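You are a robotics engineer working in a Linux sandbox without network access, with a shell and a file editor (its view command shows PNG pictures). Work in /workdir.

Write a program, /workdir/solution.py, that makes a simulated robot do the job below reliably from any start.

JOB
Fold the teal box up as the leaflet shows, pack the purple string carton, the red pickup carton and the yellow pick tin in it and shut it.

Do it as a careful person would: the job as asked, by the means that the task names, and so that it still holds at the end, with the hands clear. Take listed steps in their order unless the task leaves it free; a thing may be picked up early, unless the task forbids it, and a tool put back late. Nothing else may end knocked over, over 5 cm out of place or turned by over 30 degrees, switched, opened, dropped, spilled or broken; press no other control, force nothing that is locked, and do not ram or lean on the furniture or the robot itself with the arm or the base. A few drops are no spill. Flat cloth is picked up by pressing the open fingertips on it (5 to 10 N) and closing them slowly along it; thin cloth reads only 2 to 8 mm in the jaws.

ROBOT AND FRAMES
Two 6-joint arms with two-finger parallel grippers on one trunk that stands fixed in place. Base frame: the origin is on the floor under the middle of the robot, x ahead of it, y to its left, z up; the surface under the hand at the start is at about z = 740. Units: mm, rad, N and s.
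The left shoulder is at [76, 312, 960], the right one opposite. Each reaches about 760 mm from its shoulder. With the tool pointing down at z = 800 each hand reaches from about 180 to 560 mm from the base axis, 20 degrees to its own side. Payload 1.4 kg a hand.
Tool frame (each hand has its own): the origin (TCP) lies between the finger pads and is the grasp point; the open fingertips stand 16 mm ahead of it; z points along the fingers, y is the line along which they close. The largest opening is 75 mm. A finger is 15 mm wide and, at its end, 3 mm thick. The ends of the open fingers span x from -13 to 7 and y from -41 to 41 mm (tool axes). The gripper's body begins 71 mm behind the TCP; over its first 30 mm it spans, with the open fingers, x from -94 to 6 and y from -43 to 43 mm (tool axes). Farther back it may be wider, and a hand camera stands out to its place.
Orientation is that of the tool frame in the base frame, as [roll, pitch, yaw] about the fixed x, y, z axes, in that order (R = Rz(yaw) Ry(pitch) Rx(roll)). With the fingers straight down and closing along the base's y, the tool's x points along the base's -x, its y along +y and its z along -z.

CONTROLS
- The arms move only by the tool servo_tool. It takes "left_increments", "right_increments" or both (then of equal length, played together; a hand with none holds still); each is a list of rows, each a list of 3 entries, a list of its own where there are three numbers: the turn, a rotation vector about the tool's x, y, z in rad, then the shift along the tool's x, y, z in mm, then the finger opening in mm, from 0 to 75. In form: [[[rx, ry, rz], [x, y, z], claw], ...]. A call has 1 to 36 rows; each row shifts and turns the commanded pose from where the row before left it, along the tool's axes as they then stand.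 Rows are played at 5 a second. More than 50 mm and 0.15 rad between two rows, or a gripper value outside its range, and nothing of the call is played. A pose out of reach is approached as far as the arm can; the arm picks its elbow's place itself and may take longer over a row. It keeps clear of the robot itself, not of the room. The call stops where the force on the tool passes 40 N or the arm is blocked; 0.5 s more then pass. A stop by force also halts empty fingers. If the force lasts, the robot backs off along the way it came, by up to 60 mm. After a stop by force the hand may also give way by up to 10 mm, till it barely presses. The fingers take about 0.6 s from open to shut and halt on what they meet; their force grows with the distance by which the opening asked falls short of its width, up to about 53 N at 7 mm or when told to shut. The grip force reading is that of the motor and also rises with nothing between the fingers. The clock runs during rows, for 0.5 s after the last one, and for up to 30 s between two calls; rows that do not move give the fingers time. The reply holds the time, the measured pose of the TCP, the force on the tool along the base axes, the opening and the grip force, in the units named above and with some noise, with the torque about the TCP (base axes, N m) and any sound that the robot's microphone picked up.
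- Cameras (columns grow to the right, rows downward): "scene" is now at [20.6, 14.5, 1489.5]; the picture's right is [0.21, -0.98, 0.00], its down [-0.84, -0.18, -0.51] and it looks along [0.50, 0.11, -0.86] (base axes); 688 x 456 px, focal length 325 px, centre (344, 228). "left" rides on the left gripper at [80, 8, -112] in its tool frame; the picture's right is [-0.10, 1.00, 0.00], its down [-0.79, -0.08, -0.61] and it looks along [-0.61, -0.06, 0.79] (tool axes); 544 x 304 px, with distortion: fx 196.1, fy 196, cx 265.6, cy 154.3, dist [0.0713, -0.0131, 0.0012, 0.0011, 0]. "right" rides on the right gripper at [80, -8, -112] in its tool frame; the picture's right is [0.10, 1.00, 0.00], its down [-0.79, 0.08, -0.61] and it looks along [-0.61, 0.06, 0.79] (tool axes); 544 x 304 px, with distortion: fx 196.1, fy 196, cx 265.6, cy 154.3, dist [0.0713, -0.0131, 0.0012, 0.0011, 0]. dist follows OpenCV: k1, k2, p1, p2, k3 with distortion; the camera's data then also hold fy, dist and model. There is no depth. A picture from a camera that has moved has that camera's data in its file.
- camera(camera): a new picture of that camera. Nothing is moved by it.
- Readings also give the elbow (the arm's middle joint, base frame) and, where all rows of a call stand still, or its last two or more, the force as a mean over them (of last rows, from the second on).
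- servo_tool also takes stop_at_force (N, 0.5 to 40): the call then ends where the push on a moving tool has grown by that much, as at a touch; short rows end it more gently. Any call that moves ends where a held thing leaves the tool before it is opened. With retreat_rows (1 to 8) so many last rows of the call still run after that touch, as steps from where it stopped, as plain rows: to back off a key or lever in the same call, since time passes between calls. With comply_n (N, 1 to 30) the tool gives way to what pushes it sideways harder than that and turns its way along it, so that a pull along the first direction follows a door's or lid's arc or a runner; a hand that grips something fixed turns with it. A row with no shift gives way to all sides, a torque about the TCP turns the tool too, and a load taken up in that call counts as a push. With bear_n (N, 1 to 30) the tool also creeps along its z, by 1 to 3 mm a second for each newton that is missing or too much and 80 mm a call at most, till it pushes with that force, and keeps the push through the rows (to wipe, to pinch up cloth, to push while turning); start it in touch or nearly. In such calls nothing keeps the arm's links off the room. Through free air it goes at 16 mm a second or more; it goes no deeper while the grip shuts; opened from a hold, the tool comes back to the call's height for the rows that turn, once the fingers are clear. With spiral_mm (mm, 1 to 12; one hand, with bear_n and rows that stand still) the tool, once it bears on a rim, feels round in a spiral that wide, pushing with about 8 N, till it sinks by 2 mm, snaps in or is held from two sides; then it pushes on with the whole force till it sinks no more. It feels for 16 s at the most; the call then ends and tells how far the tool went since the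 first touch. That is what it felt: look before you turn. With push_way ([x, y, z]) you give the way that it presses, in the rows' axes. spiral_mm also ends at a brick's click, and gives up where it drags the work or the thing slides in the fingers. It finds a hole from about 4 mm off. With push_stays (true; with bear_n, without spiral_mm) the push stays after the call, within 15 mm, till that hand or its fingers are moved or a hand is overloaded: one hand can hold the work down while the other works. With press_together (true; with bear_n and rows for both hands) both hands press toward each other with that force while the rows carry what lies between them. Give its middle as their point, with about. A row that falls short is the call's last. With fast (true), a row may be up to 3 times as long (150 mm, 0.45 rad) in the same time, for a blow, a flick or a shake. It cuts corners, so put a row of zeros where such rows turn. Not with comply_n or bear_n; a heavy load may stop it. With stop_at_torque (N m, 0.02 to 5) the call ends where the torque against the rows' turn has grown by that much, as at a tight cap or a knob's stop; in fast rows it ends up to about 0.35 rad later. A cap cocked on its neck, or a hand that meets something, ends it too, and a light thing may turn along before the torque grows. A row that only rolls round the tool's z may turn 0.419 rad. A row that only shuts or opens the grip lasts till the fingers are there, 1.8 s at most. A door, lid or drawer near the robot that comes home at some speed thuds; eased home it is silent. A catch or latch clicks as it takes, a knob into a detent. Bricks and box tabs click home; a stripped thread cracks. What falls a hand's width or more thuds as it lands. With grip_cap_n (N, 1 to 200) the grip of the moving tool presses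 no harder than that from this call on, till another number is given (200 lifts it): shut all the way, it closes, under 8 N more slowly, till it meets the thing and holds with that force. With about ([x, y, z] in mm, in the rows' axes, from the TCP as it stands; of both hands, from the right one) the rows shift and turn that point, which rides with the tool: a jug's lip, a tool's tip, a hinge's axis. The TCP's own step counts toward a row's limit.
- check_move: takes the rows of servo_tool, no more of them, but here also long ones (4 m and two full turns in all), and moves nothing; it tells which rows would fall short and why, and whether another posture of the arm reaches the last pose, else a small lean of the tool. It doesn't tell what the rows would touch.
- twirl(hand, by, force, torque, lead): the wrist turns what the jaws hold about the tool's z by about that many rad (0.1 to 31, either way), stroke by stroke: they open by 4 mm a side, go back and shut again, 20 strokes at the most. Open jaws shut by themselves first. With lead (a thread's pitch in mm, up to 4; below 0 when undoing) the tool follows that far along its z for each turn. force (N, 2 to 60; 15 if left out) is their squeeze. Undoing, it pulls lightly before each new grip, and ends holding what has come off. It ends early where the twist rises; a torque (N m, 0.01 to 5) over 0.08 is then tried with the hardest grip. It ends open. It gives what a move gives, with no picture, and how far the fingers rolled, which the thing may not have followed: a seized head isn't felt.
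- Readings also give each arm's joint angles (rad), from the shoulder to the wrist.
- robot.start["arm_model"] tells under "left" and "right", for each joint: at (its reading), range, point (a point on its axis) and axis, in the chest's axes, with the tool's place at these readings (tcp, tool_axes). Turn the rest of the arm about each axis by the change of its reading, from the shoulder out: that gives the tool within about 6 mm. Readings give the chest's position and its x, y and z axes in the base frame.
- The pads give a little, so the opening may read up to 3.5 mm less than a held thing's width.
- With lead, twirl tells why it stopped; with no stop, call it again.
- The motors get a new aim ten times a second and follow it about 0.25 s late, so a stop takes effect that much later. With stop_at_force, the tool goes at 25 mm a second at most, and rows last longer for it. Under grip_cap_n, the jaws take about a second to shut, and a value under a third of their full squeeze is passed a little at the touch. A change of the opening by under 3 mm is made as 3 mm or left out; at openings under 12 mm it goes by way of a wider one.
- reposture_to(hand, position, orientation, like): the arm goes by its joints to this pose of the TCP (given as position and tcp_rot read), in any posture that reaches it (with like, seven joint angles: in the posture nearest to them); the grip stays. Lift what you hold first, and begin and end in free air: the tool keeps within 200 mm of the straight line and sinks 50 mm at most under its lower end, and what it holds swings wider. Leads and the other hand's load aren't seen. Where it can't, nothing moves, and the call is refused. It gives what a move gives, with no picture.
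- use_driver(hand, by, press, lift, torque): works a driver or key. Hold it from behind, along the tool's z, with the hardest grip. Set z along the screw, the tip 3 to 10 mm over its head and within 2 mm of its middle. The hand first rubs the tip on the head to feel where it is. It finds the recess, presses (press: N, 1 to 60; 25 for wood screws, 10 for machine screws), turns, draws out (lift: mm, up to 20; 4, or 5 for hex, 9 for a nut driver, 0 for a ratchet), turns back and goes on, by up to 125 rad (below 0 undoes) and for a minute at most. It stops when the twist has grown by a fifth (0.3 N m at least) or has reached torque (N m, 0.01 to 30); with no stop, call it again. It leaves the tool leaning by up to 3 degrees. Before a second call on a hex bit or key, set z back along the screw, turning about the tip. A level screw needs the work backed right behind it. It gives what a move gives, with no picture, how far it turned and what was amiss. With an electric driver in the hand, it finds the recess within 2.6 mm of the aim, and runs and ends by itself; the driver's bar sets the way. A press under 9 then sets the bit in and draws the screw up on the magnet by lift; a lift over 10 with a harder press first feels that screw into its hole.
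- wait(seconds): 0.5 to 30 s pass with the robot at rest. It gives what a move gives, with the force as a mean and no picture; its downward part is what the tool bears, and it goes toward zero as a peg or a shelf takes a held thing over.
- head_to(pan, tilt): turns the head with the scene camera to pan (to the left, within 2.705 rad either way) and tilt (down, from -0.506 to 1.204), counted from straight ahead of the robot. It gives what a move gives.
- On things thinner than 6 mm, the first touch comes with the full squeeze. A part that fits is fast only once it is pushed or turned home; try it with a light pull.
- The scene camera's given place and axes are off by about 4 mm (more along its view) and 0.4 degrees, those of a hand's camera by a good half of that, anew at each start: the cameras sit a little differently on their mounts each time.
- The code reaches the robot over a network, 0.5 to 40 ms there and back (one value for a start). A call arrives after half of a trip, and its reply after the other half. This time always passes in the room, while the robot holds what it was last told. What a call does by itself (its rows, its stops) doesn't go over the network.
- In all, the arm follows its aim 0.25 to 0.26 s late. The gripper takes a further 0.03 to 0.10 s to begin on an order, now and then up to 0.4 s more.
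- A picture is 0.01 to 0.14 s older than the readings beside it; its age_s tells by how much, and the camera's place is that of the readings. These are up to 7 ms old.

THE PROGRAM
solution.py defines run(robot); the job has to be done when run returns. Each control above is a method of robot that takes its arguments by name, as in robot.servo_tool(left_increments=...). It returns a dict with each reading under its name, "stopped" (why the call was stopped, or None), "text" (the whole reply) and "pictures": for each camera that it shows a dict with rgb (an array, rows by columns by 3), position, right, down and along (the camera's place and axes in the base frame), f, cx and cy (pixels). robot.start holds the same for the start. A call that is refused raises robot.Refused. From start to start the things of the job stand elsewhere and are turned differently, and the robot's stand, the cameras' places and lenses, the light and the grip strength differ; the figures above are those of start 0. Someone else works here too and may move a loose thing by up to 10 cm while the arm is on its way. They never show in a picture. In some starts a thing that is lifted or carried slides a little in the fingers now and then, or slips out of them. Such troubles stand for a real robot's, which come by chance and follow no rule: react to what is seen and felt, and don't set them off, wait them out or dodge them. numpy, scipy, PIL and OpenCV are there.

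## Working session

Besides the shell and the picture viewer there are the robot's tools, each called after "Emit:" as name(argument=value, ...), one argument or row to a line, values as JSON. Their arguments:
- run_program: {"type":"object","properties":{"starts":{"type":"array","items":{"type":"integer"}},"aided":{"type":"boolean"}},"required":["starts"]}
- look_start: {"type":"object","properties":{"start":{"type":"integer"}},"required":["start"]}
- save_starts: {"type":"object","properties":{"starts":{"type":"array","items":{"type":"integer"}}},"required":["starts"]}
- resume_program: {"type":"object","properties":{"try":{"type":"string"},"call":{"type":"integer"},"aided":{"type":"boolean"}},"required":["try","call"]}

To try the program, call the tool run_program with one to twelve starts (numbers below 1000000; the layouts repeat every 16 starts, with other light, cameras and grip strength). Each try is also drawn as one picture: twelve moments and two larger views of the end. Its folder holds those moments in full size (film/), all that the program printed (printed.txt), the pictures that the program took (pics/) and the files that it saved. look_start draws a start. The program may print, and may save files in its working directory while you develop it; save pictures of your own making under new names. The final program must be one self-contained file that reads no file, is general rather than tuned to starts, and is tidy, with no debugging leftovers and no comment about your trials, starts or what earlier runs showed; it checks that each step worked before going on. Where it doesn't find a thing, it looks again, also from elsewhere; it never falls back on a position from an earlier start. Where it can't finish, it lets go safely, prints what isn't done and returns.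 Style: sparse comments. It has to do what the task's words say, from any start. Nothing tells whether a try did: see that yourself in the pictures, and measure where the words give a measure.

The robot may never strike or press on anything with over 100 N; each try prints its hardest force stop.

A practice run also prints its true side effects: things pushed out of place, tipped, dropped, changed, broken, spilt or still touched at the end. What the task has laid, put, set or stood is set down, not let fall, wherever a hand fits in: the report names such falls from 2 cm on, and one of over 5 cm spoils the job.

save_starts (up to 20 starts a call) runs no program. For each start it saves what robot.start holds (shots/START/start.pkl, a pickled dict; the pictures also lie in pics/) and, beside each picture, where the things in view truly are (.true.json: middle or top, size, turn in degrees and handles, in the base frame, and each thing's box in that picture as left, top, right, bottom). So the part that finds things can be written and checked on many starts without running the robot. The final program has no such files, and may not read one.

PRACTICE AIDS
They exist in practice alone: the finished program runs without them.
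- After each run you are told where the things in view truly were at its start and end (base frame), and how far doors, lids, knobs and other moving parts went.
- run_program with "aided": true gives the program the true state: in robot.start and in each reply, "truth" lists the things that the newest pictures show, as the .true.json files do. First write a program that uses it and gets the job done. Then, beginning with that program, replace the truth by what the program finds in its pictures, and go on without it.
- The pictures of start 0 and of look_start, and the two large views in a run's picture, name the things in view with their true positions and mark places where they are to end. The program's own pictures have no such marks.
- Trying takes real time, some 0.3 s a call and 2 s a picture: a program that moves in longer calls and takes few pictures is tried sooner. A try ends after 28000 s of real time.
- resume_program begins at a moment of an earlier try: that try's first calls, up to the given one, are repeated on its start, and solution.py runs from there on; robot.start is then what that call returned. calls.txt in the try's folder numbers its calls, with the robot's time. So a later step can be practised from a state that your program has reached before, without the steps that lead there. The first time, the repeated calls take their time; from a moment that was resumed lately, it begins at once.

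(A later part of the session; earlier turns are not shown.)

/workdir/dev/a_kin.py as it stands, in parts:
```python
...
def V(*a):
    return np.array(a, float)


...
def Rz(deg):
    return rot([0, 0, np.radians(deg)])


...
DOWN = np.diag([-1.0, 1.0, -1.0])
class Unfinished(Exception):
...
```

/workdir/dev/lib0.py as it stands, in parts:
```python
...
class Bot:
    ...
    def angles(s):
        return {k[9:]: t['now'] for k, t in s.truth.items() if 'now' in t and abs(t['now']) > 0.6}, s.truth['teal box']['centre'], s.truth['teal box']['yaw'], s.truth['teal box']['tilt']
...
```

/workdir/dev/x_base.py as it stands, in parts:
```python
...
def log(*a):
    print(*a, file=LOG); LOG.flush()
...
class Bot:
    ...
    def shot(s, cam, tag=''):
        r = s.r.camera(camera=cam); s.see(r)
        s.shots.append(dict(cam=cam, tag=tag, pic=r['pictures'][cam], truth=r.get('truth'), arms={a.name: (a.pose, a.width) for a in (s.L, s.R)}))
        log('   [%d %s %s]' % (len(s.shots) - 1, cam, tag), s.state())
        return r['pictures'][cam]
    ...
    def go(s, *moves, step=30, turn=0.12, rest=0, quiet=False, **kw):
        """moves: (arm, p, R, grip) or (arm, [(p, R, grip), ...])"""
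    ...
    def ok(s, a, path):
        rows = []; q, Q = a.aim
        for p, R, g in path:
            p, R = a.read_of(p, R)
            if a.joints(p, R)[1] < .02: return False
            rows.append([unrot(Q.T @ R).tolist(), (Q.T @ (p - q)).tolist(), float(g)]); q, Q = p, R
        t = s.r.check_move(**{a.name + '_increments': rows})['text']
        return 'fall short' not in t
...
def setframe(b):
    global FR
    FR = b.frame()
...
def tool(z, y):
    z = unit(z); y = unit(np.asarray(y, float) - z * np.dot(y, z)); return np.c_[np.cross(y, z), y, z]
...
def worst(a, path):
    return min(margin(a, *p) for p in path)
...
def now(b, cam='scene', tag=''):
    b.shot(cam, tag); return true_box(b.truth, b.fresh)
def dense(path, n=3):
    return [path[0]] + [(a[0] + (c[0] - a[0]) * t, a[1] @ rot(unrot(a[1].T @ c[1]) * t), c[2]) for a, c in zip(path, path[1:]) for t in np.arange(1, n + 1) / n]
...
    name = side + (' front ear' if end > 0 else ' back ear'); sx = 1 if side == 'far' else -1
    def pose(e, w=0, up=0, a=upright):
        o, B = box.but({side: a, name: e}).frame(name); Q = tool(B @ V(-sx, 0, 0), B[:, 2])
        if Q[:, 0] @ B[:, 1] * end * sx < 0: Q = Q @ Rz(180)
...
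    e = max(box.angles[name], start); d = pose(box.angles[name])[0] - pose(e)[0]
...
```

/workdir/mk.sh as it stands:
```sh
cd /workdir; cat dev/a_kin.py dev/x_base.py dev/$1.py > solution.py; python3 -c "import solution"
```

```bash
cd /workdir; cat dev/a_kin.py; cat dev/x_base.py
```

```text
import cv2
import numpy as np
from scipy.ndimage import map_coordinates
from scipy.optimize import least_squares
from scipy.spatial.transform import Rotation

TABLE = 740.0
TIP = 16.0
OPEN = 75.0


def V(*a):
    return np.array(a, float)


def rot(v):
    return cv2.Rodrigues(np.asarray(v, float))[0]


def unrot(R):
    return Rotation.from_matrix(R).as_rotvec()


def Rx(deg):
    return rot([np.radians(deg), 0, 0])


def Ry(deg):
    return rot([0, np.radians(deg), 0])


def Rz(deg):
    return rot([0, 0, np.radians(deg)])


def unit(v):
    return np.asarray(v, float) / (np.linalg.norm(v) + 1e-12)


DOWN = np.diag([-1.0, 1.0, -1.0])


class Unfinished(Exception):
    pass


# ---------------------------------------------------------------- arms

class Arm:
    """Kinematics of one arm, and a model of how its true pose differs from its readings."""

    LIMITS = np.array([[-2.583, 3.019], [-1.536, 2.059], [0.035, 3.054], [-1.536, 1.536], [0.035, 3.107], [-2.059, 2.059]])
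    # joint offsets (deg), shoulder turn (deg) and shift, camera shift and turn (deg), sag of the joints (deg)
    PRIOR = V(0, 0, 0, 0, 0, 0, 0, -1, 0, 0, 0, 0, 0, 0, 0, 0, 0, 0, 0, .5, -.5, 2, 1.7, 0)
    SPREAD = V(1.2, 1.2, 1.2, 1.2, 1.6, 1.6, .5, .5, .5, 5, 5, 5, 1.6, 1.6, 2, .3, .3, .3, .01, .5, .5, .7, .7, .3)

    def __init__(self, name, start):
        self.name = name
        s = self.side = 1 if name == 'left' else -1
        self.points = np.array([[60, 300 * s, 919], [80, 300 * s, 960], [80, 300 * s, 1224], [20, 300 * s, 1469],
                                [20, 300 * s, 1543], [20, 300 * s, 1543]], float)
        self.axes = np.array([[0, 0, -s], [0, 1, 0], [0, 1, 0], [0, 1, 0], [-s, 0, 0], [0, 1, 0]], float)
        self.tcp0 = V(64, 133.7 * s, 1543)
        self.tool0 = np.array([[1, 0, 0], [0, 0, -s], [0, s, 0]], float)
        self.par = self.PRIOR.copy()
        self.update(start)
        self.aim = self.read
        self.grip = self.width
        c, C = camera_pose(start['pictures'][name])
        p, R = self.read
        self.mount = R.T @ (c - p), R.T @ C

    def update(self, reply):
        n = self.name
        self.read = V(*reply[n + '_position']), Rotation.from_euler('xyz', reply[n + '_tcp_rot']).as_matrix()
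        self.width = reply[n + '_width']
        self.force = V(*reply[n + '_contact_force'])

    def forward(self, q):
        R, t, points, axes = np.eye(3), np.zeros(3), [], []
        for point, axis, angle in zip(self.points, self.axes, q):
            points.append(R @ point + t)
            axes.append(R @ axis)
            Q = rot(axis * angle)
            t, R = t + R @ (point - Q @ point), R @ Q
        return R @ self.tcp0 + t, R @ self.tool0, np.array(points), np.array(axes)

    def joints(self, p, R):
        """Joint angles for a pose, and the margin left to the limits (negative: out of reach)."""
        s = self.side
        w = p - 166.3 * R[:, 2] - 44 * R[:, 0] - V(60, 300 * s, 960)
        a = np.arctan2(w[1], w[0])
        M = rot([0, 0, -a]) @ R @ self.tool0.T
        pitch = np.arctan2(-s * M[0, 1], -s * M[2, 1])
        r, z = np.hypot(w[0], w[1]) - 20 - 74 * np.sin(pitch), w[2] - 74 * np.cos(pitch)
        upper, fore, d = 264, np.hypot(60, 245), np.hypot(r, z)
        e = np.arccos(np.clip((d * d - upper ** 2 - fore ** 2) / (2 * upper * fore), -1, 1))
        q2 = np.arctan2(r, z) - np.arctan2(fore * np.sin(e), upper + fore * np.cos(e))
        q3 = e + np.arctan2(60, 245)
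        q = V(-s * a, q2, q3, (pitch - q2 - q3 + np.pi) % (2 * np.pi) - np.pi,
              np.arccos(np.clip(M[1, 1], -1, 1)), np.arctan2(-s * M[1, 0], s * M[1, 2]))
        return q, min((q - self.LIMITS[:, 0]).min(), (self.LIMITS[:, 1] - q).min(), (upper + fore - d) / 100)

    def posture(self, p, R):
        q = self.joints(p, R)[0]
        p0, R0, points, axes = self.forward(q)
        load = np.einsum('ij,ij->i', axes, np.cross(p0 - 60 * R0[:, 2] - points, [0, 0, -1])) / 400
        return q, load, p - p0

    def truly(self, posture, par):
        q, load, rest = posture
        p, R = self.forward(q + np.radians(par[:6] + par[18:] * load))[:2]
        Q, o = rot(np.radians(par[6:9])), self.points[0]
        return o + Q @ (p + rest - o) + par[9:12], Q @ R

    def true_of(self, p, R):
        return self.truly(self.posture(p, R), self.par)

    def read_of(self, p, R):
        a, A = p, R
        for _ in range(3):
            t, T = self.true_of(a, A)
            a, A = a + p - t, R @ T.T @ A
        return a, A

    def posture_of(self, picture):
        c, C = camera_pose(picture)
        R = C @ self.mount[1].T
        return self.posture(c - R @ self.mount[0], R)

    def eye(self, posture, par):
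        p, R = self.truly(posture, par)
        return p + R @ (self.mount[0] + par[12:15]), R @ rot(np.radians(par[15:18])) @ self.mount[1]

    @property
    def pose(self):
        return self.true_of(*self.read)

    @property
    def goal(self):
        return self.true_of(*self.aim)


def camera_pose(picture):
    u, _, vt = np.linalg.svd(np.array([picture['right'], picture['down'], picture['along']], float).T)
    return V(*picture['position']), u @ vt


def project(picture, pose, X):
    Y = (X - pose[0]) @ pose[1]
    z = np.maximum(Y[..., 2], 1e-3)
    x, y = Y[..., 0] / z, Y[..., 1] / z
    if 'dist' in picture:
        k1, k2, p1, p2, k3 = picture['dist']
        r2 = np.minimum(x * x + y * y, 3.5)
        g = 1 + r2 * (k1 + r2 * (k2 + r2 * k3))
        x, y = x * g + 2 * p1 * x * y + p2 * (r2 + 2 * x * x), y * g + p1 * (r2 + 2 * y * y) + 2 * p2 * x * y
    return np.stack([picture['f'] * x + picture['cx'], picture.get('fy', picture['f']) * y + picture['cy']], -1) - 0.5


# ---------------------------------------------------------------- the box

CARD = 3.2
# panel: parent, a point of its crease on the flat blank, the way it runs from there
CREASES = {
    'far': ('base', (101.5, 0), (1, 0)), 'near': ('base', (-101.5, 0), (-1, 0)),
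    'far front ear': ('far', (101.5, 88.2), (0, 1)), 'near front ear': ('near', (-101.5, 88.2), (0, 1)),
    'far back ear': ('far', (101.5, -88.2), (0, -1)), 'near back ear': ('near', (-101.5, -88.2), (0, -1)),
    'front': ('base', (0, 91.5), (0, 1)), 'top': ('front', (0, 144.6), (0, 1)), 'inner': ('top', (0, 151.4), (0, 1)),
    'back': ('base', (0, -91.5), (0, -1)), 'lid': ('back', (0, -144.9), (0, -1)), 'flap': ('lid', (0, -317), (0, -1)),
    'far wing': ('lid', (96.8, -230), (1, 0)), 'near wing': ('lid', (-96.8, -230), (-1, 0))}


class Box:
    """The blank: the pose of its base and the angles of its creases, in degrees."""

    def __init__(self, o, B, angles=None):
        self.o, self.B = o, B
        self.angles = dict(angles or dict.fromkeys(CREASES, 0.0))

    def but(self, angles=(), o=None, B=None):
        return Box(self.o if o is None else o, self.B if B is None else B, {**self.angles, **dict(angles)})

    def frame(self, panel):
        """Where the flat blank's coordinates of this panel are now."""
        if panel == 'base':
            return self.o, self.B
        parent, point, way = CREASES[panel]
        o, B = self.frame(parent)
        point, Q = V(*point, CARD / 2), rot(V(way[1], -way[0], 0) * np.radians(self.angles[panel]))
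        return o + B @ (point - Q @ point), B @ Q

    def point(self, panel, x, y, z=CARD / 2):
        o, B = self.frame(panel)
        return o + B @ V(x, y, z)
import pickle, json
np.set_printoptions(suppress=True, precision=1, linewidth=220)
LOG = open('log.txt', 'w')
def log(*a):
    print(*a, file=LOG); LOG.flush()
HALF=[(0,203),(37,203),(39,206),(71,206),(73,203),(96.1,203),(99.2,151),(101.5,145),(104.5,147.8),(143,147.8),(153.1,130),(153.1,91),(155,88),(155,-88),(153.1,-91),(153.1,-130),(143,-147.6),(104.5,-147.6),(98,-150),(113,-156.2),(128,-173),(142,-198),(142,-293),(97,-310.5),(92.6,-317),(80.8,-362),(0,-362)]
def flat_samples(ds=5):
    P=np.array(HALF+[(-x,y) for x,y in HALF[-2:0:-1]],float); X=[];N=[]
    for a,b in zip(P,np.roll(P,-1,0)):
        L=np.linalg.norm(b-a)
        if L<9: continue
        for t in np.linspace(3/L,1-3/L,max(2,int(L/ds))):
            X.append(a+(b-a)*t); d=(b-a)/L; N.append([-d[1],d[0]])
    return np.array(X),np.array(N)
def fit_flat(pic,o,B,pose,iters=((30,10),(20,6),(10,3),(5,1.5),(3,.7),(3,.5))):
    X,N=flat_samples(); f=pic['rgb'].astype(np.float32); T=(np.minimum(f[...,1],f[...,2]*1.15)-f[...,0])/(f.max(-1)+20); W=(f[...,0]-f[...,2])/(f.max(-1)+20)
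    lin=cv2.GaussianBlur(f[...,0]-f[...,1]*.5,(0,0),.5)
    X3=o+np.c_[X,np.full(len(X),3)]@B.T; N3=np.c_[N,0*N[:,0]]@B.T
    c,R=pose
    for rad,sc in iters:
        Xe=X3.copy(); Xe[:,2]-=3*(((c-X3)*N3).sum(1)>0)
        u=project(pic,(c,R),Xe); D3=np.cross(N3,[0,0,1]); d=project(pic,(c,R),Xe+D3)-u; n=np.c_[-d[:,1],d[:,0]]; n/=np.linalg.norm(n,axis=1)[:,None]+1e-9
        n*=np.sign(((project(pic,(c,R),Xe+N3)-u)*n).sum(1))[:,None]
        s=np.arange(-rad-3,rad+3.1,.5); pts=u[:,None]+s[None,:,None]*n[:,None]
        g=lambda im: map_coordinates(im,[pts[...,1],pts[...,0]],order=1,cval=np.nan)
        t=g(T); w=g(W); l=g(lin)
        ok=(t[:,:-12]>.2)&(w[:,12:]>.15); gr=np.nan_to_num(l[:,7:-5]-l[:,5:-7])*ok
        k=(gr*np.exp(-(s[6:-6]/rad)**2/2)).argmax(1); k=np.clip(k,1,gr.shape[1]-2); r=np.arange(len(k))
        good=(gr[r,k]>8)&(((Xe-c)@R)[:,2]>30)
        a_,b_,c_=gr[r,k-1],gr[r,k],gr[r,k+1]; off=s[6:-6][k]+.5*np.clip(.5*(a_-c_)/(a_-2*b_+c_-1e-6),-1,1)
        m=u+off[:,None]*n
        if good.sum()<25: return None
        res=lambda x: ((project(pic,(c+x[:3],rot(x[3:]/200)@R),Xe[good])-m[good])*n[good]).sum(1)
        sol=least_squares(lambda x: np.r_[res(x),x*.02],np.zeros(6),loss='cauchy',f_scale=sc); x=sol.x
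        e=res(x); c,R=c+x[:3],rot(x[3:]/200)@R
    cov=np.linalg.inv(sol.jac.T@sol.jac)*.25
    return (c,R),np.linalg.cholesky(np.linalg.inv(cov+np.eye(6)*.09)).T,good.sum(),np.median(abs(e))

class Bot:
    def __init__(s, robot, resume=None):
        s.r = robot; s.last = robot.start; s.shots = []
        s.states = {}
        if resume:
            S = pickle.load(open('/workdir/runs/%s/states.pkl' % resume, 'rb')); k = min(S, key=lambda c: abs(c - robot.start['clock']))
            s.L, s.R = Arm.__new__(Arm), Arm.__new__(Arm)
            s.L.__dict__, s.R.__dict__, s.truth = pickle.loads(S[k]); s.fresh = set()
            return
        s.L, s.R = Arm('left', robot.start), Arm('right', robot.start)
        s.truth = {}; s.see(robot.start)
    def see(s, r):
        s.fresh = set()
        for t in r.get('truth', []): s.truth[t['name']] = t; s.fresh.add(t['name'])
    def frame(s):
        t = s.truth['teal box']; return V(t['centre'][0], t['centre'][1], 740), Rz(t['yaw'] - 180)
    def state(s):
        b = s.truth['teal box']
        return ' '.join('%s=%.1f%s' % (''.join(w[0] for w in k[9:].split()), t['now'], '' if k in s.fresh else '?') for k, t in sorted(s.truth.items()) if 'now' in t and abs(t['now']) > 0.6) + ' box %s %s tilt %s' % (b['centre'], b['yaw'], b['tilt'])
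    def shot(s, cam, tag=''):
        r = s.r.camera(camera=cam); s.see(r)
        s.shots.append(dict(cam=cam, tag=tag, pic=r['pictures'][cam], truth=r.get('truth'), arms={a.name: (a.pose, a.width) for a in (s.L, s.R)}))
        log('   [%d %s %s]' % (len(s.shots) - 1, cam, tag), s.state())
        return r['pictures'][cam]
    def save(s):
        pickle.dump(s.shots, open('shots.pkl', 'wb'))
        pickle.dump(s.states, open('states.pkl', 'wb'))
    def take(s, r):
        s.last = r
        for a in (s.L, s.R): a.update(r)
    def go(s, *moves, step=30, turn=0.12, rest=0, quiet=False, **kw):
        """moves: (arm, p, R, grip) or (arm, [(p, R, grip), ...])"""
        paths = {m[0]: (m[1] if len(m) == 2 else [m[1:]]) for m in moves}
        K = max(len(p) for p in paths.values()); rows = {a: [] for a in paths}; cur = {a: (*a.goal, a.grip) for a in paths}; aim = {a: a.aim for a in paths}
        for k in range(K):
            tg = {a: p[min(k, len(p) - 1)] for a, p in paths.items()}
            n = max(max(1, np.ceil(np.linalg.norm(tg[a][0] - cur[a][0]) / step - .01), np.ceil(np.linalg.norm(unrot(cur[a][1].T @ tg[a][1])) / turn - .01)) for a in paths)
            for a in paths:
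                (p0, R0, g0), (p1, R1, g1) = cur[a], tg[a]; w = unrot(R0.T @ R1)
                for t in np.arange(1, n + 1) / n:
                    p, R = a.read_of(p0 + (p1 - p0) * t, R0 @ rot(w * t))
                    m = a.joints(p, R)[1]
                    if m < 0: log('!! unreachable', a.name, p, m, a.joints(p, R)[0]); raise Unfinished
                    q, Q = aim[a]; rows[a].append([unrot(Q.T @ R).tolist(), (Q.T @ (p - q)).tolist(), float(g0 + (g1 - g0) * t)]); aim[a] = p, R
                cur[a] = tg[a]
        for a in paths: rows[a] += [[[0, 0, 0], [0, 0, 0], float(cur[a][2])]] * rest; a.aim = aim[a]; a.grip = cur[a][2]
        N = len(next(iter(rows.values())))
        for i in range(0, N, 36):
            s.take(s.r.servo_tool(**{a.name + '_increments': v[i:i + 36] for a, v in rows.items()}, **kw))
            if s.last['stopped'] or 'hand out of reach' in s.last['text']: break
        o, B = s.frame()
        extra = [l for l in s.last['text'].split('\n') if not l.startswith(('left_', 'right_', 'chest', 'head', 'clock', 'left joints', 'right joints', 'stops so far'))]
        for a in paths:
            p, R = a.pose
            if not quiet or s.last['stopped'] or extra: log('%.0f' % s.last['clock'], a.name, 'tip', B.T @ (p + TIP * R[:, 2] - o), 'err', B.T @ (a.read[0] - a.aim[0]), 'rot', np.degrees(B.T @ unrot(a.read[1] @ a.aim[1].T)), 'F', B.T @ a.force, 'w', a.width, (s.last['stopped'] or '')[:90], str(extra or '')[:200])
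            if s.last['stopped'] or 'hand out of reach' in s.last['text']: a.aim = a.read
        if 'hand out of reach' in s.last['text']: raise Unfinished
        s.states[s.last['clock']] = pickle.dumps((s.L.__dict__, s.R.__dict__, s.truth))
        return s.last
    def ok(s, a, path):
        rows = []; q, Q = a.aim
        for p, R, g in path:
            p, R = a.read_of(p, R)
            if a.joints(p, R)[1] < .02: return False
            rows.append([unrot(Q.T @ R).tolist(), (Q.T @ (p - q)).tolist(), float(g)]); q, Q = p, R
        t = s.r.check_move(**{a.name + '_increments': rows})['text']
        return 'fall short' not in t
    def calibrate(s, n=7):
        o, B = s.frame(); rng = np.random.default_rng(3)
        for a in (s.R, s.L):
            D = []
            while len(D) < n:
                p = o + B @ V(rng.uniform(-80, 100), rng.uniform(-200, 120), rng.uniform(90, 170))
                az = np.degrees(np.arctan2(p[1] - 300 * a.side, p[0] - 60))
                R = Rz(az) @ Ry(rng.uniform(-35, 15)) @ Rx(rng.uniform(-25, 25)) @ Rz(rng.uniform(-100, 100)) @ DOWN
                p0, R0 = a.goal; w = unrot(R0.T @ R)
                if min(a.joints(p0 + (p - p0) * t, R0 @ rot(w * t))[1] for t in np.linspace(.1, 1, 10)) < .12: continue
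                X = o + np.c_[flat_samples()[0], np.zeros(len(flat_samples()[0]))] @ B.T
                u = project(s.r.start['pictures'][a.name], (p + R @ a.mount[0], R @ a.mount[1]), X)
                if ((u[:, 0] > 0) & (u[:, 0] < 544) & (u[:, 1] > 0) & (u[:, 1] < 170)).sum() < 130: continue
                s.go((a, p, R, 0), rest=3, quiet=True, step=45)
                pic = s.shot(a.name); po = a.posture_of(pic)
                F = fit_flat(pic, o, B, a.eye(po, a.par))
                if F is None: continue
                D.append((po, F))
                def res(x):
                    par = a.PRIOR + x * a.SPREAD; r = []
                    for po, ((c, C), L, _, _) in D:
                        e, E = a.eye(po, par); r.append(L @ np.r_[e - c, 200 * unrot(E @ C.T)])
                    return np.r_[np.concatenate(r), x]
                sol = least_squares(res, (a.par - a.PRIOR) / a.SPREAD); a.par = a.PRIOR + sol.x * a.SPREAD
            log(a.name, 'cal rms', np.sqrt(np.mean(sol.fun[:-24] ** 2)), [int(d[1][2]) for d in D], a.par)
            p, R = a.goal
            s.go((a, [(p + V(0, 0, 60), R, 0), (V(280, 400 * a.side, 950), DOWN, 0)]), quiet=True, step=45)
        log('PAR', json.dumps({a.name: a.par.round(3).tolist() for a in (s.L, s.R)}))

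def run(robot):
    b = Bot(robot, RESUME)
    try: main(b, robot)
    except Unfinished as e: log('UNFINISHED', e)
    finally: b.save()

def at(x, y, z, Q, w=0, f=0):
    o, B = FR; Q = B @ Q; return (o + B @ V(x, y, z) - Q @ V(0, f * w / 2, TIP), Q, w)
def setframe(b):
    global FR
    FR = b.frame()
def prep(b, robot):
    o, B = b.frame()
    b.go((b.R, V(280, -400, 950), DOWN, 0), (b.L, V(280, 400, 950), DOWN, 0), quiet=True)
    b.take(robot.head_to(pan=np.arctan2(o[1], o[0]), tilt=1.05))
    b.calibrate(8); setframe(b)
def nudge(b, a, pose, n=2, mask=V(1, 1, 1), **kw):
    """reach a true pose, correcting for the joints' friction"""
    b.go((a, *pose), rest=1, quiet=True, **kw)
    for _ in range(n):
        p, R = a.pose; g, G = a.goal; e = (pose[0] + TIP * pose[1][:, 2] - p - TIP * R[:, 2]) * mask
        if np.linalg.norm(e) < .7: break
        b.go((a, g + e, G, pose[2]), rest=1, quiet=True)
def tipof(a, f):
    o, B = FR; p, R = a.pose; return B.T @ (p + R @ V(0, f * a.width / 2, TIP) - o)
def shift(b, a, d, g=None, **kw):
    p, R = a.goal; return b.go((a, p + FR[1] @ d, R, a.grip if g is None else g), **kw)
def land(b, a, f, step=1.5, n=12):
    z = [tipof(a, f)[2]]
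    for k in range(n):
        shift(b, a, V(0, 0, -step), rest=1, quiet=True); z.append(tipof(a, f)[2])
        log('    land', tipof(a, f), 'cmd err', FR[1].T @ (a.read[0] - a.aim[0]), 'F', FR[1].T @ a.force)
        if z[-1] < 2.5 and z[-2] - z[-1] < .4: break
def tool(z, y):
    z = unit(z); y = unit(np.asarray(y, float) - z * np.dot(y, z)); return np.c_[np.cross(y, z), y, z]
def direction(az, el):
    return V(np.cos(np.radians(az)) * np.cos(np.radians(el)), np.sin(np.radians(az)) * np.cos(np.radians(el)), -np.sin(np.radians(el)))
def body_gap(a, p, Q, g=75):
    P = a.forward(a.joints(p, Q)[0])[2]
    Y = np.vstack([P[3], P[4], p + np.array([[-44, 0, -125], [80, 8 * a.side, -112], [-44, 25, -80], [-44, -25, -80], [-20, g / 2 + 8, -40], [-20, -g / 2 - 8, -40], [0, g / 2, 5], [0, -g / 2, 5]]) @ Q.T])
    Y[:, 1] = abs(Y[:, 1]); d = np.maximum(V(-100, -1, 758) - Y, Y - V(166, 437, 867))
    d1 = np.linalg.norm(np.maximum(d, 0), axis=1) + np.minimum(d.max(1), 0)
    d2 = np.hypot(np.hypot(Y[:, 0] - 60, Y[:, 1] - 300), np.maximum(0, Y[:, 2] - 978)) - 60
    return (np.minimum(d1, d2) - V(23, 37, 16, 26, 26, 26, -5, -5, 0, 0)).min()
def margin(a, p, Q, g=75):
    return min(a.joints(p, Q)[1], body_gap(a, p, Q, g) / 100)
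NAMES = {'far': 'left side', 'near': 'right side', 'far front ear': 'left front ear', 'near front ear': 'right front ear', 'far back ear': 'left back ear', 'near back ear': 'right back ear', 'front': 'front wall', 'top': 'wall top', 'inner': 'inner wall', 'back': 'back wall', 'lid': 'lid', 'flap': 'lid flap', 'far wing': 'left lid wing', 'near wing': 'right lid wing'}
MID = {'base': (0, 0), 'far': (128.2, 0), 'near': (-128.2, 0), 'far front ear': (128.8, 118), 'near front ear': (-128.8, 118), 'far back ear': (128.8, -118), 'near back ear': (-128.8, -118), 'front': (0, 118), 'top': (0, 148), 'inner': (0, 177.5), 'back': (0, -118.2), 'lid': (0, -231), 'flap': (0, -339.5), 'far wing': (119.3, -234), 'near wing': (-119.3, -234)}
def true_box(truth, fresh=None):
    ang = {k: truth.get('teal box ' + n, {}).get('now', 0.) for k, n in NAMES.items()}
    m = Box(V(0, 0, 0), np.eye(3), ang); A = []; P = []
    for k in MID:
        n = 'teal box' if k == 'base' else 'teal box ' + NAMES[k]; c = k; ok = n in truth and (fresh is None or n in fresh)
        while c != 'base':
            ok &= fresh is None or 'teal box ' + NAMES[c] in fresh; c = CREASES[c][0]
        if ok and 'wing' not in k: A.append(m.point(k, *MID[k])); P.append(truth[n]['centre'])
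    A, P = np.array(A).reshape(-1, 3), np.array(P).reshape(-1, 3); t = truth['teal box']
    if len(A) >= 4 and t['tilt'] > 0:
        B = Rotation.align_vectors(P - P.mean(0), A - A.mean(0))[0].as_matrix(); return Box(P.mean(0) - B @ A.mean(0), B, ang)
    return Box(V(*t['centre'][:2], TABLE), Rz(t['yaw'] - 180), ang)
def tip(p, Q, w=0, f=0):
    return p - Q @ V(0, f * w / 2, TIP), Q, w
def grip(box, panel, r, h=0, lean=0, w=0, camera=None, f=0, off=0):
    """tool pose with the tips r from the crease, h along it, in the panel's plane, pointing at the crease"""
    _, pt, way = CREASES[panel]; o, B = box.frame(panel); u = V(*way, 0); al = np.abs(V(way[1], way[0], 0))
    Q = tool(B @ (-u * np.cos(np.radians(lean)) + al * np.sin(np.radians(lean))), B[:, 2])
    if Q[:, 0] @ camera < 0: Q = Q @ Rz(180)
    f = f * np.sign(Q[:, 1] @ B[:, 2])
    return tip(o + B @ (V(*pt, CARD / 2 + off) + u * r + al * h), Q, w, f)
def worst(a, path):
    return min(margin(a, *p) for p in path)
def carried(a, box):
    p, Q = a.goal; rel = box.B.T @ (p - box.o), box.B.T @ Q
    return lambda m, lift=0: (m.o + m.B @ rel[0] + V(0, 0, lift), m.B @ rel[1], 0)
def where(a, box, panel):
    o, B = box.frame(panel); p, Q = a.pose; return B.T @ (p + TIP * Q[:, 2] - o), np.degrees(np.arcsin(B[:, 2] @ Q[:, 2]))
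def now(b, cam='scene', tag=''):
    b.shot(cam, tag); return true_box(b.truth, b.fresh)
def dense(path, n=3):
    return [path[0]] + [(a[0] + (c[0] - a[0]) * t, a[1] @ rot(unrot(a[1].T @ c[1]) * t), c[2]) for a, c in zip(path, path[1:]) for t in np.arange(1, n + 1) / n]
def pinch(box, panel, angle, r, h, lean, cam, length=53.5, inside=22):
    """approach and closing paths that take a panel and leave it at this angle"""
    m = np.radians(angle - box.angles[panel]); bent = box.but({panel: angle})
    under = max(length * np.sin(m), 0) + 12; wide = min(OPEN, under + inside)
    def pose(back, t):
        p, Q, w = grip(bent, panel, r, h, lean, wide * t, cam, off=(wide / 2 - under) * t); return p - back * Q[:, 2], Q, w
    return [pose(60, 1), pose(0, 1)], [pose(0, t) for t in (.8, .6, .4, .2, 0)]
def ear_path(box, side, end, lean, top=162, rho=36, d=18):
    out = 50 * np.cos(np.radians(box.angles[side]))
    o, B = box.but({side: 90}).frame(side); sx = 1 if side == 'far' else -1
    U, W, N = B @ V(sx, 0, 0), B @ V(0, end, 0), B[:, 2]; hinge = o + B @ V(sx * 153.1, end * 88.2, CARD / 2)
    z = -U * np.cos(np.radians(lean)) + W * np.sin(np.radians(lean)); Q = tool(z, N)
    if Q[:, 0] @ W > 0: Q = Q @ Rz(180)
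    f = np.sign(Q[:, 1] @ N)
    def pose(e, up=0, more=0, out=0):
        c, s = np.cos(np.radians(e)), np.sin(np.radians(e))
        v, n = rho * c + 1.6 * s + 7 + d * np.tan(np.radians(lean)), rho * s - 1.6 * c - 6.5 * np.clip((100 - e) / 20, 0, 1)
        w = max(n + 1.6 + np.clip((110 - e) / 3, 0, 14), 14) + more
        return tip(hinge + W * v + N * (n + more * .7 - out) + U * (up - d), Q, w, f)
    return [pose(0, 50, 0, out + 12), pose(0, 0, 0, out + 12)], [pose(e) for e in np.linspace(0, top, 14)], [pose(top, 0, 20), pose(top, 45, 45)]
def ear_turn(box, side, end, upright=85, top=160, rho=35, depth=16, start=12):
    name = side + (' front ear' if end > 0 else ' back ear'); sx = 1 if side == 'far' else -1
    def pose(e, w=0, up=0, a=upright):
        o, B = box.but({side: a, name: e}).frame(name); Q = tool(B @ V(-sx, 0, 0), B[:, 2])
        if Q[:, 0] @ B[:, 1] * end * sx < 0: Q = Q @ Rz(180)
        return tip(o + B @ V(sx * (153.1 - depth + up), end * (88.2 + rho), CARD / 2), Q, w)
    e = max(box.angles[name], start); d = pose(box.angles[name])[0] - pose(e)[0]
    return [(p + d, Q, w) for p, Q, w in (pose(e, 55, 40), pose(e, 55))] + [pose(e)], [pose(a) for a in np.linspace(e, top, 12)], [pose(top - 25), pose(top - 50), pose(90, 0), pose(90, 40), pose(90, 40, 35)]
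def spot(pose, w, f):
    return pose[0] + pose[1] @ V(0, f * w / 2, TIP)
def follow(b, a, chunks, f=0, gain=.8, most=35, off=None, **kw):
    """chunks of (pose, lead); after each the finger's lag is added to the lead"""
    off = V(0, 0, 0) if off is None else off
    for C in chunks:
        old, off = off, off + 0
        b.go((a, [(p + d + off, Q, w) for (p, Q, w), d in C]), rest=1, quiet=True, **kw)
        (p, Q, w), d = C[-1]; e = spot((p, Q), w, f) - spot(a.pose, a.width, f); off = off + gain * e
        off *= min(1, most / (np.linalg.norm(off) + 1e-9))
        log('   follow %.0f' % b.last['clock'], 'at', FR[1].T @ (spot(a.pose, a.width, f) - FR[0]), 'e', FR[1].T @ e, 'off', FR[1].T @ off, 'F', FR[1].T @ a.force, 'w', a.width)
    return off
STIFF = V(80, 80, 80, 22, 12, 12)
def pushing(a, pose, force, f=0):
    """the aim at which the arm, pushing with this force, comes to rest at the pose"""
    p, Q, w = pose; q = a.joints(p, Q)[0]; p0, Q0, P, A = a.forward(q)
    p1, Q1 = a.forward(q + np.cross(A, spot((p, Q), w, f) - P) @ force / 1000 / STIFF)[:2]
    return p + p1 - p0, Q1 @ Q0.T @ Q, w
def elev(a):
    z = FR[1].T @ a.pose[1][:, 2]; return np.degrees(np.arctan2(-z[2], -z[1]))
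```

```bash
cd /workdir; for f in e15 e16 e14; do echo "#### $f"; cat dev/$f.py; done; cat runs/043_start1/log.txt; cat dev/off.py; cat dev/sheet.py
```

```text
#### e15
RESUME = '025_start1'
def main(b, robot):
    setframe(b); L, R = b.L, b.R; cam = V(0, -1, 0)
    def slide(x, y, dz=-8):
        box = now(b); hold = carried(L, box); m = box.but(o=V(x, y, TABLE), B=np.eye(3))
        b.go((L, [hold(box, 8), hold(m, 8), hold(m, dz)]), rest=1, step=12, quiet=True)
    b.go((R, V(330, -330, 930), DOWN, 0), quiet=True)
    for side, xc, lean, waits in (('far', 385, 15, (0, 10, 30)), ('near', 360, 35, (30, 30))):
        slide(xc, -165, 0)
        m = now(b); setframe(b)
        def pose(a, w=0, dz=0, r=14):
            p, Q, w = grip(m.but({side: a}), side, r, -20, lean, w, cam); return p + V(0, 0, dz), Q, w
        a0 = max(m.angles[side], 80)
        b.go((R, [pose(a0, 50, r=110)]), quiet=True)
        for wait in waits:
            b.go((R, [pose(a0, 50)]), quiet=True); b.go((R, [pose(a0, 0)]), rest=3, quiet=True)
            P = [pose(a, 0, -6) for a in np.linspace(a0, 154, 14)]; P = [p for p in P if margin(R, *p) > .03]; log(len(P))
            b.go((R, P), rest=2); now(b, 'right', 'top')
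            if wait: robot.wait(seconds=wait)
            b.go((R, [pose(a) for a in np.linspace(145, 90, 6)] + [pose(90, 50)]), rest=2, quiet=True); m = now(b, 'right', 'released %d' % wait); a0 = 85
        b.go((R, [pose(90, 50, r=120)]), quiet=True)
    b.go((R, V(330, -330, 930), DOWN, 0), quiet=True); b.shot('scene')
#### e16
RESUME = '042_start1'
def main(b, robot):
    setframe(b); L, R = b.L, b.R; cam = V(0, -1, 0)
    def slide(x, y, dz=-8):
        box = now(b); hold = carried(L, box); m = box.but(o=V(x, y, TABLE), B=np.eye(3))
        b.go((L, [hold(box, 8), hold(m, 8), hold(m, dz)]), rest=1, step=12, quiet=True)
    for side, end in (('far', 1), ('far', -1), ('near', -1)):
        box = now(b); name = side + (' front ear' if end > 0 else ' back ear'); box.angles[name] = -16
        P = ear_turn(box, side, end, upright=87, top=150, rho=40); via = [(V(350, box.o[1] - 30, 880), DOWN, 50)]
        mg = worst(R, dense([(*R.goal, 75)] + via + P[0] + P[1] + P[2])); ok = b.ok(R, via + P[0] + P[1] + P[2]); log(name, mg, ok)
        if not (mg > .02 and ok): raise Unfinished('no way')
        b.go((R, via + P[0][:2]), rest=1, step=45, turn=.145, quiet=True)
        b.go((R, P[0][2:]), rest=3)
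        b.go((R, P[1]), rest=12, turn=.145); b.shot('right', 'over')
        b.go((R, P[2]), rest=0, turn=.145, quiet=True); b.shot('right', 'left')
    b.go((R, V(330, -330, 930), DOWN, 0), quiet=True); b.shot('scene')
#### e14
RESUME = '036_start1'
def main(b, robot):
    setframe(b); L, R = b.L, b.R
    box = now(b); setframe(b)
    def wall(fw, rest):
        top = np.interp(rest, (70, 145, 180), (2, 12, 90)); return box.but({'front': fw, 'top': top, 'inner': rest - top})
    H = Rx(15) @ DOWN
    def pin():
        b.go((R, [at(20, -40, 110, H), at(20, -40, 10, H)]), rest=0); b.go((R, [at(20, -40, -20, H)]), rest=1, step=6)
    def hand(el, lean): return box.B @ Rx(el - 90) @ Ry(-lean) @ DOWN
    LOW = 125
    def lift(fw, back=0, F=0, el=33):
        Q = hand(el, 0); o, B = wall(fw, 0).frame('front')
        return pushing(L, tip(o + B @ V(0, LOW, -26 * np.tan(np.radians(max(el - fw, 0)))) - back * Q[:, 2], Q, 75, 1), B[:, 2] * F, 1)
    def vee(a, lean, Fy, Fz, fw=88, d=27):
        m = wall(fw, a); lo = m.point('front', 0, LOW, 0); up = m.point('inner', 0, 151.4 + d, 0); y = box.B.T @ (lo - up)
        el = min(np.degrees(np.arctan2(y[1], -y[2])), 88)
        return pushing(L, tip(lo, hand(el, lean), np.linalg.norm(y), 1), box.B @ V(0, -Fy, -Fz)), el
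    def fwof(): t = tipof(L, 1); return np.degrees(np.arctan2(t[2] - 1.6, t[1] - 91.5) + 1.6 / 33), np.hypot(t[2] - 1.6, t[1] - 91.5)
    def tell(tag): log('     fingers', tipof(L, -1), tipof(L, 1), 'el %.1f' % elev(L), 'fw,r', V(*fwof())); b.shot('left', tag)
    pin()
    b.go((L, [lift(24, back=110), lift(24, back=45)]), rest=1); b.go((L, [lift(24)]), rest=1, step=12); tell('under')
    F = 0
    for C in ((35, 45, 55, 65), (72, 78), (85,), (87,)):
        b.go((L, [lift(fw, F=F + np.interp(fw, (30, 88), (0, 6.5))) for fw in C]), rest=1); tell('fw%d' % C[-1])
        F += (C[-1] - fwof()[0]) * .12
    log('F', F)
    for a, lean, Fz in ((60, 0, 0), (75, 0, 1), (90, 4, 2), (105, 8, 4), (120, 12, 6), (135, 16, 8), (150, 20, 10), (165, 22, 10)):
        P, el = vee(a, lean, 6.5 + F, Fz); log('plan', a, 'el %.1f w %.1f' % (el, P[2]), round(margin(L, *P), 2))
        b.go((L, [P]), rest=2, step=12); tell('a%d' % a)
    p, Q, w = P
    b.go((L, [(p, Q, 0)]), rest=4); tell('shut'); b.shot('right'); log([l for l in b.last['text'].split('\n') if 'ound' in l or 'click' in l])
   [0 scene ] iw=34.6 lbe=-17.0 lfe=-16.7 llw=1.1? ls=89.1 rbe=-13.3 rfe=83.0 rs=86.9 wt=9.3 box [395.0, -229.0, 741.0] -180.0 tilt 0
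far front ear 0.24384212749970535 False
UNFINISHED no way
import sys,os,pickle,re; os.chdir('/tmp')
exec(open('/workdir/dev/a_kin.py').read()+open('/workdir/dev/x_base.py').read())
st=pickle.load(open('/workdir/shots/1/start.pkl','rb')); R=Arm('right',st); L=Arm('left',st)
import sys,pickle,cv2,numpy as np
run=sys.argv[1]; S=pickle.load(open(f'/workdir/runs/{run}/shots.pkl','rb'))
idx=[int(i) for i in sys.argv[2].split(',')] if ',' in sys.argv[2] or ':' not in sys.argv[2] else list(range(len(S)))[slice(*[int(x) if x else None for x in sys.argv[2].split(':')])]
cols=int(sys.argv[3]) if len(sys.argv)>3 else 2; sc=float(sys.argv[4]) if len(sys.argv)>4 else 1
T=[]
for i in idx:
    im=S[i]['pic']['rgb'][...,::-1].copy(); w=int(544*sc); h=int(304*sc)
    if S[i]['cam']=='scene': im=im[36:420]
    im=cv2.resize(im,(w,h),interpolation=cv2.INTER_CUBIC if sc>=1 else cv2.INTER_AREA); cv2.putText(im,f"{i} {S[i]['tag']}",(4,14),0,.5,(0,255,255),1); T.append(im)
while len(T)%cols: T.append(0*T[0])
cv2.imwrite('/workdir/pics/sheet.png',np.vstack([np.hstack(T[i:i+cols]) for i in range(0,len(T),cols)]))
```

```bash
cd /workdir; ls runs/042_start1 runs/042_start1/pics | head -60; cat runs/042_start1/log.txt; ls start0/pics
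```

```text
runs/042_start1:
calls.txt
film
film.png
log.txt
pics
printed.txt
shots.pkl
solution.py
states.pkl

runs/042_start1/pics:
180_scene.json
180_scene.png
182_scene.json
182_scene.png
186_right.json
186_right.png
190_right.json
190_right.png
191_scene.json
191_scene.png
193_scene.json
193_scene.png
198_right.json
198_right.png
200_right.json
200_right.png
201_scene.json
201_scene.png
   [0 scene ] fw=4.5 iw=32.1 lbe=-15.1? lfe=-10.3 llw=1.3? ls=70.3 rbe=-13.4 rfe=-13.2 rs=88.0 wt=8.8 box [364.0, -166.0, 741.0] -180.0 tilt 0
   [1 scene ] fw=4.7 iw=32.5 lbe=-15.1? lfe=-10.3 llw=1.3? ls=71.5 rbe=-13.4 rfe=-13.1 rs=88.0 wt=8.6 box [406.0, -213.0, 741.0] 179.0 tilt 0
345 right tip [ 93.6 -20.7   7.3] err [ 4.1 -0.6  4.7] rot [ 0.7 -0.1 -0.8] F [ 1.1 -0.1  6. ] w 2.8  
   [2 right top] fw=4.3 iw=32.7 lbe=-22.7 lfe=-22.7 llw=1.2 ls=147.5 rbe=-13.3 rfe=-13.1 rs=87.9 wt=8.7 box [409.0, -214.0, 742.0] 179.0 tilt 0
   [3 right released] fw=4.6 iw=32.4 lbe=-17.0 lfe=-16.8 llw=1.1 ls=89.2 rbe=-13.3 rfe=-13.1 rs=87.9 wt=8.7 box [407.0, -213.0, 741.0] 179.0 tilt 0
   [4 scene ] fw=4.6 iw=32.4 lbe=-17.0 lfe=-16.8 llw=1.1 ls=89.2 rbe=-13.3 rfe=-13.1 rs=87.9 wt=8.7 box [407.0, -213.0, 741.0] 179.0 tilt 0
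   [5 scene ] iw=35.1 lbe=-17.0 lfe=-16.8 llw=1.1 ls=89.1 rbe=-13.3 rfe=-13.1 rs=87.9 wt=9.2 box [395.0, -228.0, 742.0] -180.0 tilt 0
near front ear 0.3732011204477135 True
367 right tip [-109.9  126.7   34.2] err [ 1.8 -0.7 -2.5] rot [ 0.1 -0.1 -0.1] F [-0.2  0.4  0.1] w 1.9  
375 right tip [-82.5  54.6  35.9] err [ 0.8  1.3 -2.2] rot [-0.3 -0.3  0.5] F [ 1.1  2.  -2.4] w 1.9  
   [6 right over] bw=-0.8 iw=34.8 lbe=-17.0 lfe=-16.7 llw=1.1? ls=89.1 rbe=-13.3 rfe=149.4 rs=86.7 wt=9.3 box [395.0, -229.0, 742.0] -180.0 tilt 0
   [7 right left] iw=34.6 lbe=-17.0 lfe=-16.7 llw=1.1? ls=89.1 rbe=-13.3 rfe=83.0 rs=86.9 wt=9.3 box [395.0, -229.0, 741.0] -180.0 tilt 0
   [8 scene ] iw=34.6 lbe=-17.0 lfe=-16.7 llw=1.1? ls=89.1 rbe=-13.3 rfe=83.0 rs=86.9 wt=9.3 box [395.0, -229.0, 741.0] -180.0 tilt 0
far front ear -0.055115945937803 False
UNFINISHED no way
000_left.json
000_left.png
000_right.json
000_right.png
000_scene.json
000_scene.png
```

View /workdir/start0/pics/000_scene.png

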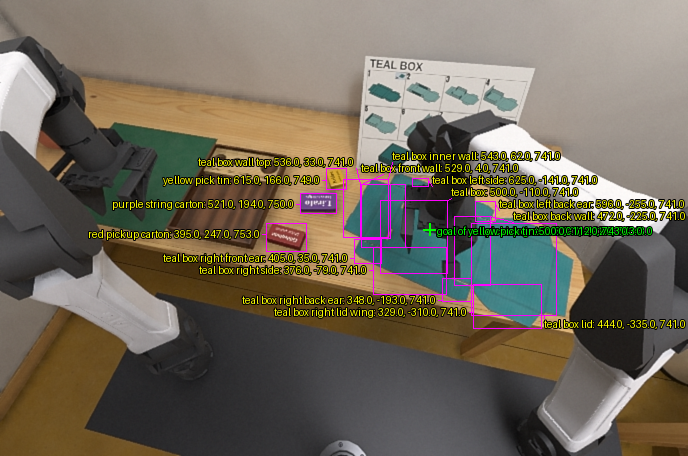

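View /workdir/runs/042_start1/pics/201_scene.png

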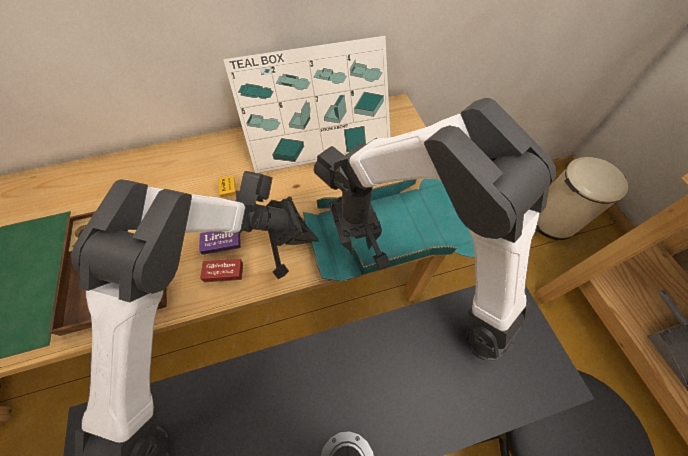

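```bash
cd /workdir; python3 - <<'E'
import re
s=open('dev/x_base.py').read()
s=s.replace("        return 'fall short' not in t","        if 'fall short' in t: log('   check:', [l for l in t.split('\\n') if 'short' in l or 'ow ' in l][:3])\n        return 'fall short' not in t")
open('dev/x_base.py','w').write(s)
E
sh mk.sh e16; tail -5 runs/042_start1/calls.txt | cut -c1-200; cat runs/043_start1/calls.txt | tail -5 | cut -c1-600
```

```text
158 374.9 s servo_tool
159 374.9 s camera
160 377.9 s servo_tool
161 377.9 s camera
162 377.9 s camera
158 374.9 s servo_tool
159 374.9 s camera
160 377.9 s servo_tool
161 377.9 s camera
162 377.9 s check_move
```

Emit:
resume_program(
  try="042_start1",
  call=160,
  aided=true,
)

```text
start 1: the program ran to its end; ended at 378 s after 2 calls; force stops 0; side effects: order box inner is still touched; picture: runs/044_start1/film.png
truly, at the start (base frame, mm): teal box middle [424.0, -125.0, 741.0], turned -177.0 degrees; purple string carton middle [483.0, 184.0, 750.0], turned -95.0 degrees; teal box inside top [424.0, -127.0, 743.0], turned -177.0 degrees; red pickup carton middle [396.0, 186.0, 753.0], turned -102.0 degrees; yellow pick tin middle [656.0, 148.0, 749.0], turned -2.0 degrees; teal box right side middle [296.0, -132.0, 741.0], turned to -0.0 degrees (shut 90.0, open 0.0); teal box right front ear middle [290.0, -14.0, 741.0], turned to -0.0 degrees (shut 90.0, open 0.0); teal box right back ear middle [302.0, -249.0, 741.0], turned to 0.0 degrees (shut 90.0, open 0.0); teal box front wall middle [418.0, -7.0, 741.0], turned to -0.0 degrees (shut 90.0, open 0.0); teal box wall top middle [416.0, 23.0, 741.0], turned to -0.0 degrees (shut 90.0, open 0.0); teal box inner wall middle [415.0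, 52.0, 741.0], turned to -0.0 degrees (shut 90.0, open 0.0); teal box back wall middle [430.0, -243.0, 741.0], turned to -0.0 degrees (shut 90.0, open 0.0); caddy middle [500.0, 440.0, 756.0], turned -90.0 degrees; teal box right lid wing middle [318.0, -366.0, 741.0], turned to 0.0 degrees (shut 90.0, open 0.0); teal box left side middle [552.0, -118.0, 741.0], turned to 0.0 degrees (shut 90.0, open 0.0); teal box left front ear middle [546.0, -1.0, 741.0], turned to -0.0 degrees (shut 90.0, open 0.0)
truly, at the end (base frame, mm): teal box middle [395.0, -229.0, 741.0], turned -180.0 degrees; purple string carton middle [483.0, 184.0, 750.0], turned -95.0 degrees; teal box inside top [395.0, -231.0, 743.0], turned -180.0 degrees; red pickup carton middle [396.0, 186.0, 753.0], turned -102.0 degrees; yellow pick tin middle [656.0, 148.0, 749.0], turned -2.0 degrees; teal box inner wall middle [394.0, -59.0, 761.0], turned to 34.6 degrees (shut 90.0, open 0.0); teal box wall top middle [394.0, -81.0, 742.0], turned to 9.3 degrees (shut 90.0, open 0.0); teal box right front ear middle [320.0, -138.0, 770.0], turned to 83.0 degrees (shut 90.0, open 0.0); teal box front wall middle [394.0, -111.0, 742.0], turned to 0.2 degrees (shut 90.0, open 0.0); teal box right side middle [292.0, -230.0, 768.0], turned to 86.9 degrees (shut 90.0, open 0.0); teal box left front ear middle [504.0, -112.0, 768.0], turned to -16.7 degrees (shut 90.0, open 0.0); teal box left side middle [497.0, -228.0, 768.0], turned to 89.1 degrees (shut 90.0, open 0.0); teal box right back ear middle [286.0, -347.0, 768.0], turned to -13.3 degrees (shut 90.0, open 0.0); teal box back wall middle [396.0, -347.0, 742.0], turned to 0.0 degrees (shut 90.0, open 0.0); teal box left back ear middle [506.0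, -345.0, 768.0], turned to -17.0 degrees (shut 90.0, open 0.0); teal box lid middle [396.0, -460.0, 742.0], turned to -0.0 degrees (shut 90.0, open 0.0)
truly, parts that move: teal box right side turns from 90 (shut) to 0 (open) degrees: -0 at the start, -0 to 86.9 on the way, 86.9 at the end; teal box right front ear turns from 90 (shut) to 0 (open) degrees: -0 at the start, -0 to 83 on the way, 83 at the end; teal box right back ear turns from 90 (shut) to 0 (open) degrees: 0 at the start, -13.3 to 0 on the way, -13.3 at the end; teal box front wall turns from 90 (shut) to 0 (open) degrees: -0 at the start, -0 to 0.2 on the way, 0.2 at the end; teal box wall top turns from 90 (shut) to 0 (open) degrees: -0 at the start, -0 to 9.3 on the way, 9.3 at the end; teal box inner wall turns from 90 (shut) to 0 (open) degrees: -0 at the start, -0 to 34.6 on the way, 34.6 at the end; teal box back wall turns from 90 (shut) to 0 (open) degrees: -0 at the start, -0 to -0 on the way, 0 at the end; teal box right lid wing turns from 90 (shut) to 0 (open) degrees: 0 at the start, 0 to 0 on the way, 0 at the end
```

```bash
cd /workdir; cat runs/044_start1/log.txt
```

```text
   [0 scene ] iw=34.6 lbe=-17.0 lfe=-16.7 llw=1.1? ls=89.1 rbe=-13.3 rfe=83.0 rs=86.9 wt=9.3 box [395.0, -229.0, 741.0] -180.0 tilt 0
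   check: ['right hand would fall short: row 3, 4, 5, 6, 7, 8, 9, 10, 11, 12, 13 (row 3: the arm would meet the other arm; short by 19.0 mm and 0.0 rad; another posture of the arm reaches the last pose)']
far front ear 0.24384212749970535 False
UNFINISHED no way
```

```bash
cd /workdir; python3 - <<'E'
s=open('dev/x_base.py').read()
s=s.replace("def ear_turn(box, side, end, upright=85, top=160, rho=35, depth=16, start=12):","def ear_turn(box, side, end, upright=85, top=160, rho=35, depth=16, start=12, lean=0, flip=1):")
s=s.replace("Q = tool(B @ V(-sx, 0, 0), B[:, 2])\n        if Q[:, 0] @ B[:, 1] * end * sx < 0: Q = Q @ Rz(180)","Q = tool(B @ V(-sx, end * np.tan(np.radians(lean)), 0), B[:, 2])\n        if Q[:, 0] @ B[:, 1] * end * sx * flip < 0: Q = Q @ Rz(180)")
open('dev/x_base.py','w').write(s)
E
cat > dev/e16.py <<'E'
RESUME = '042_start1'
def main(b, robot):
    setframe(b); L, R = b.L, b.R; cam = V(0, -1, 0)
    for side, end in (('far', 1), ('far', -1), ('near', -1)):
        box = now(b); name = side + (' front ear' if end > 0 else ' back ear'); box.angles[name] = -16
        best = None
        for lean in (0, 10, 20, -10):
          for rho in (40, 34):
            for flip in (1, -1):
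                P = ear_turn(box, side, end, upright=87, top=150, rho=rho, lean=lean, flip=flip); via = [(V(350, box.o[1] - 30, 880), DOWN, 50)]
                mg = worst(R, dense([(*R.goal, 75)] + via + P[0] + P[1] + P[2])); ok = mg > .02 and b.ok(R, via + P[0] + P[1] + P[2]); log(name, lean, rho, flip, round(mg, 2), ok)
                if ok and best is None: best = P
        if best is None: raise Unfinished('no way')
        P = best
        b.go((R, via + P[0][:2]), rest=1, step=45, turn=.145, quiet=True)
        b.go((R, P[0][2:]), rest=3)
        b.go((R, P[1]), rest=12, turn=.145); b.shot('right', 'over')
        b.go((R, P[2]), rest=0, turn=.145, quiet=True); b.shot('right', 'left')
    b.go((R, V(330, -330, 930), DOWN, 0), quiet=True); b.shot('scene')
E
sh mk.sh e16
```

```text
(no output)
```

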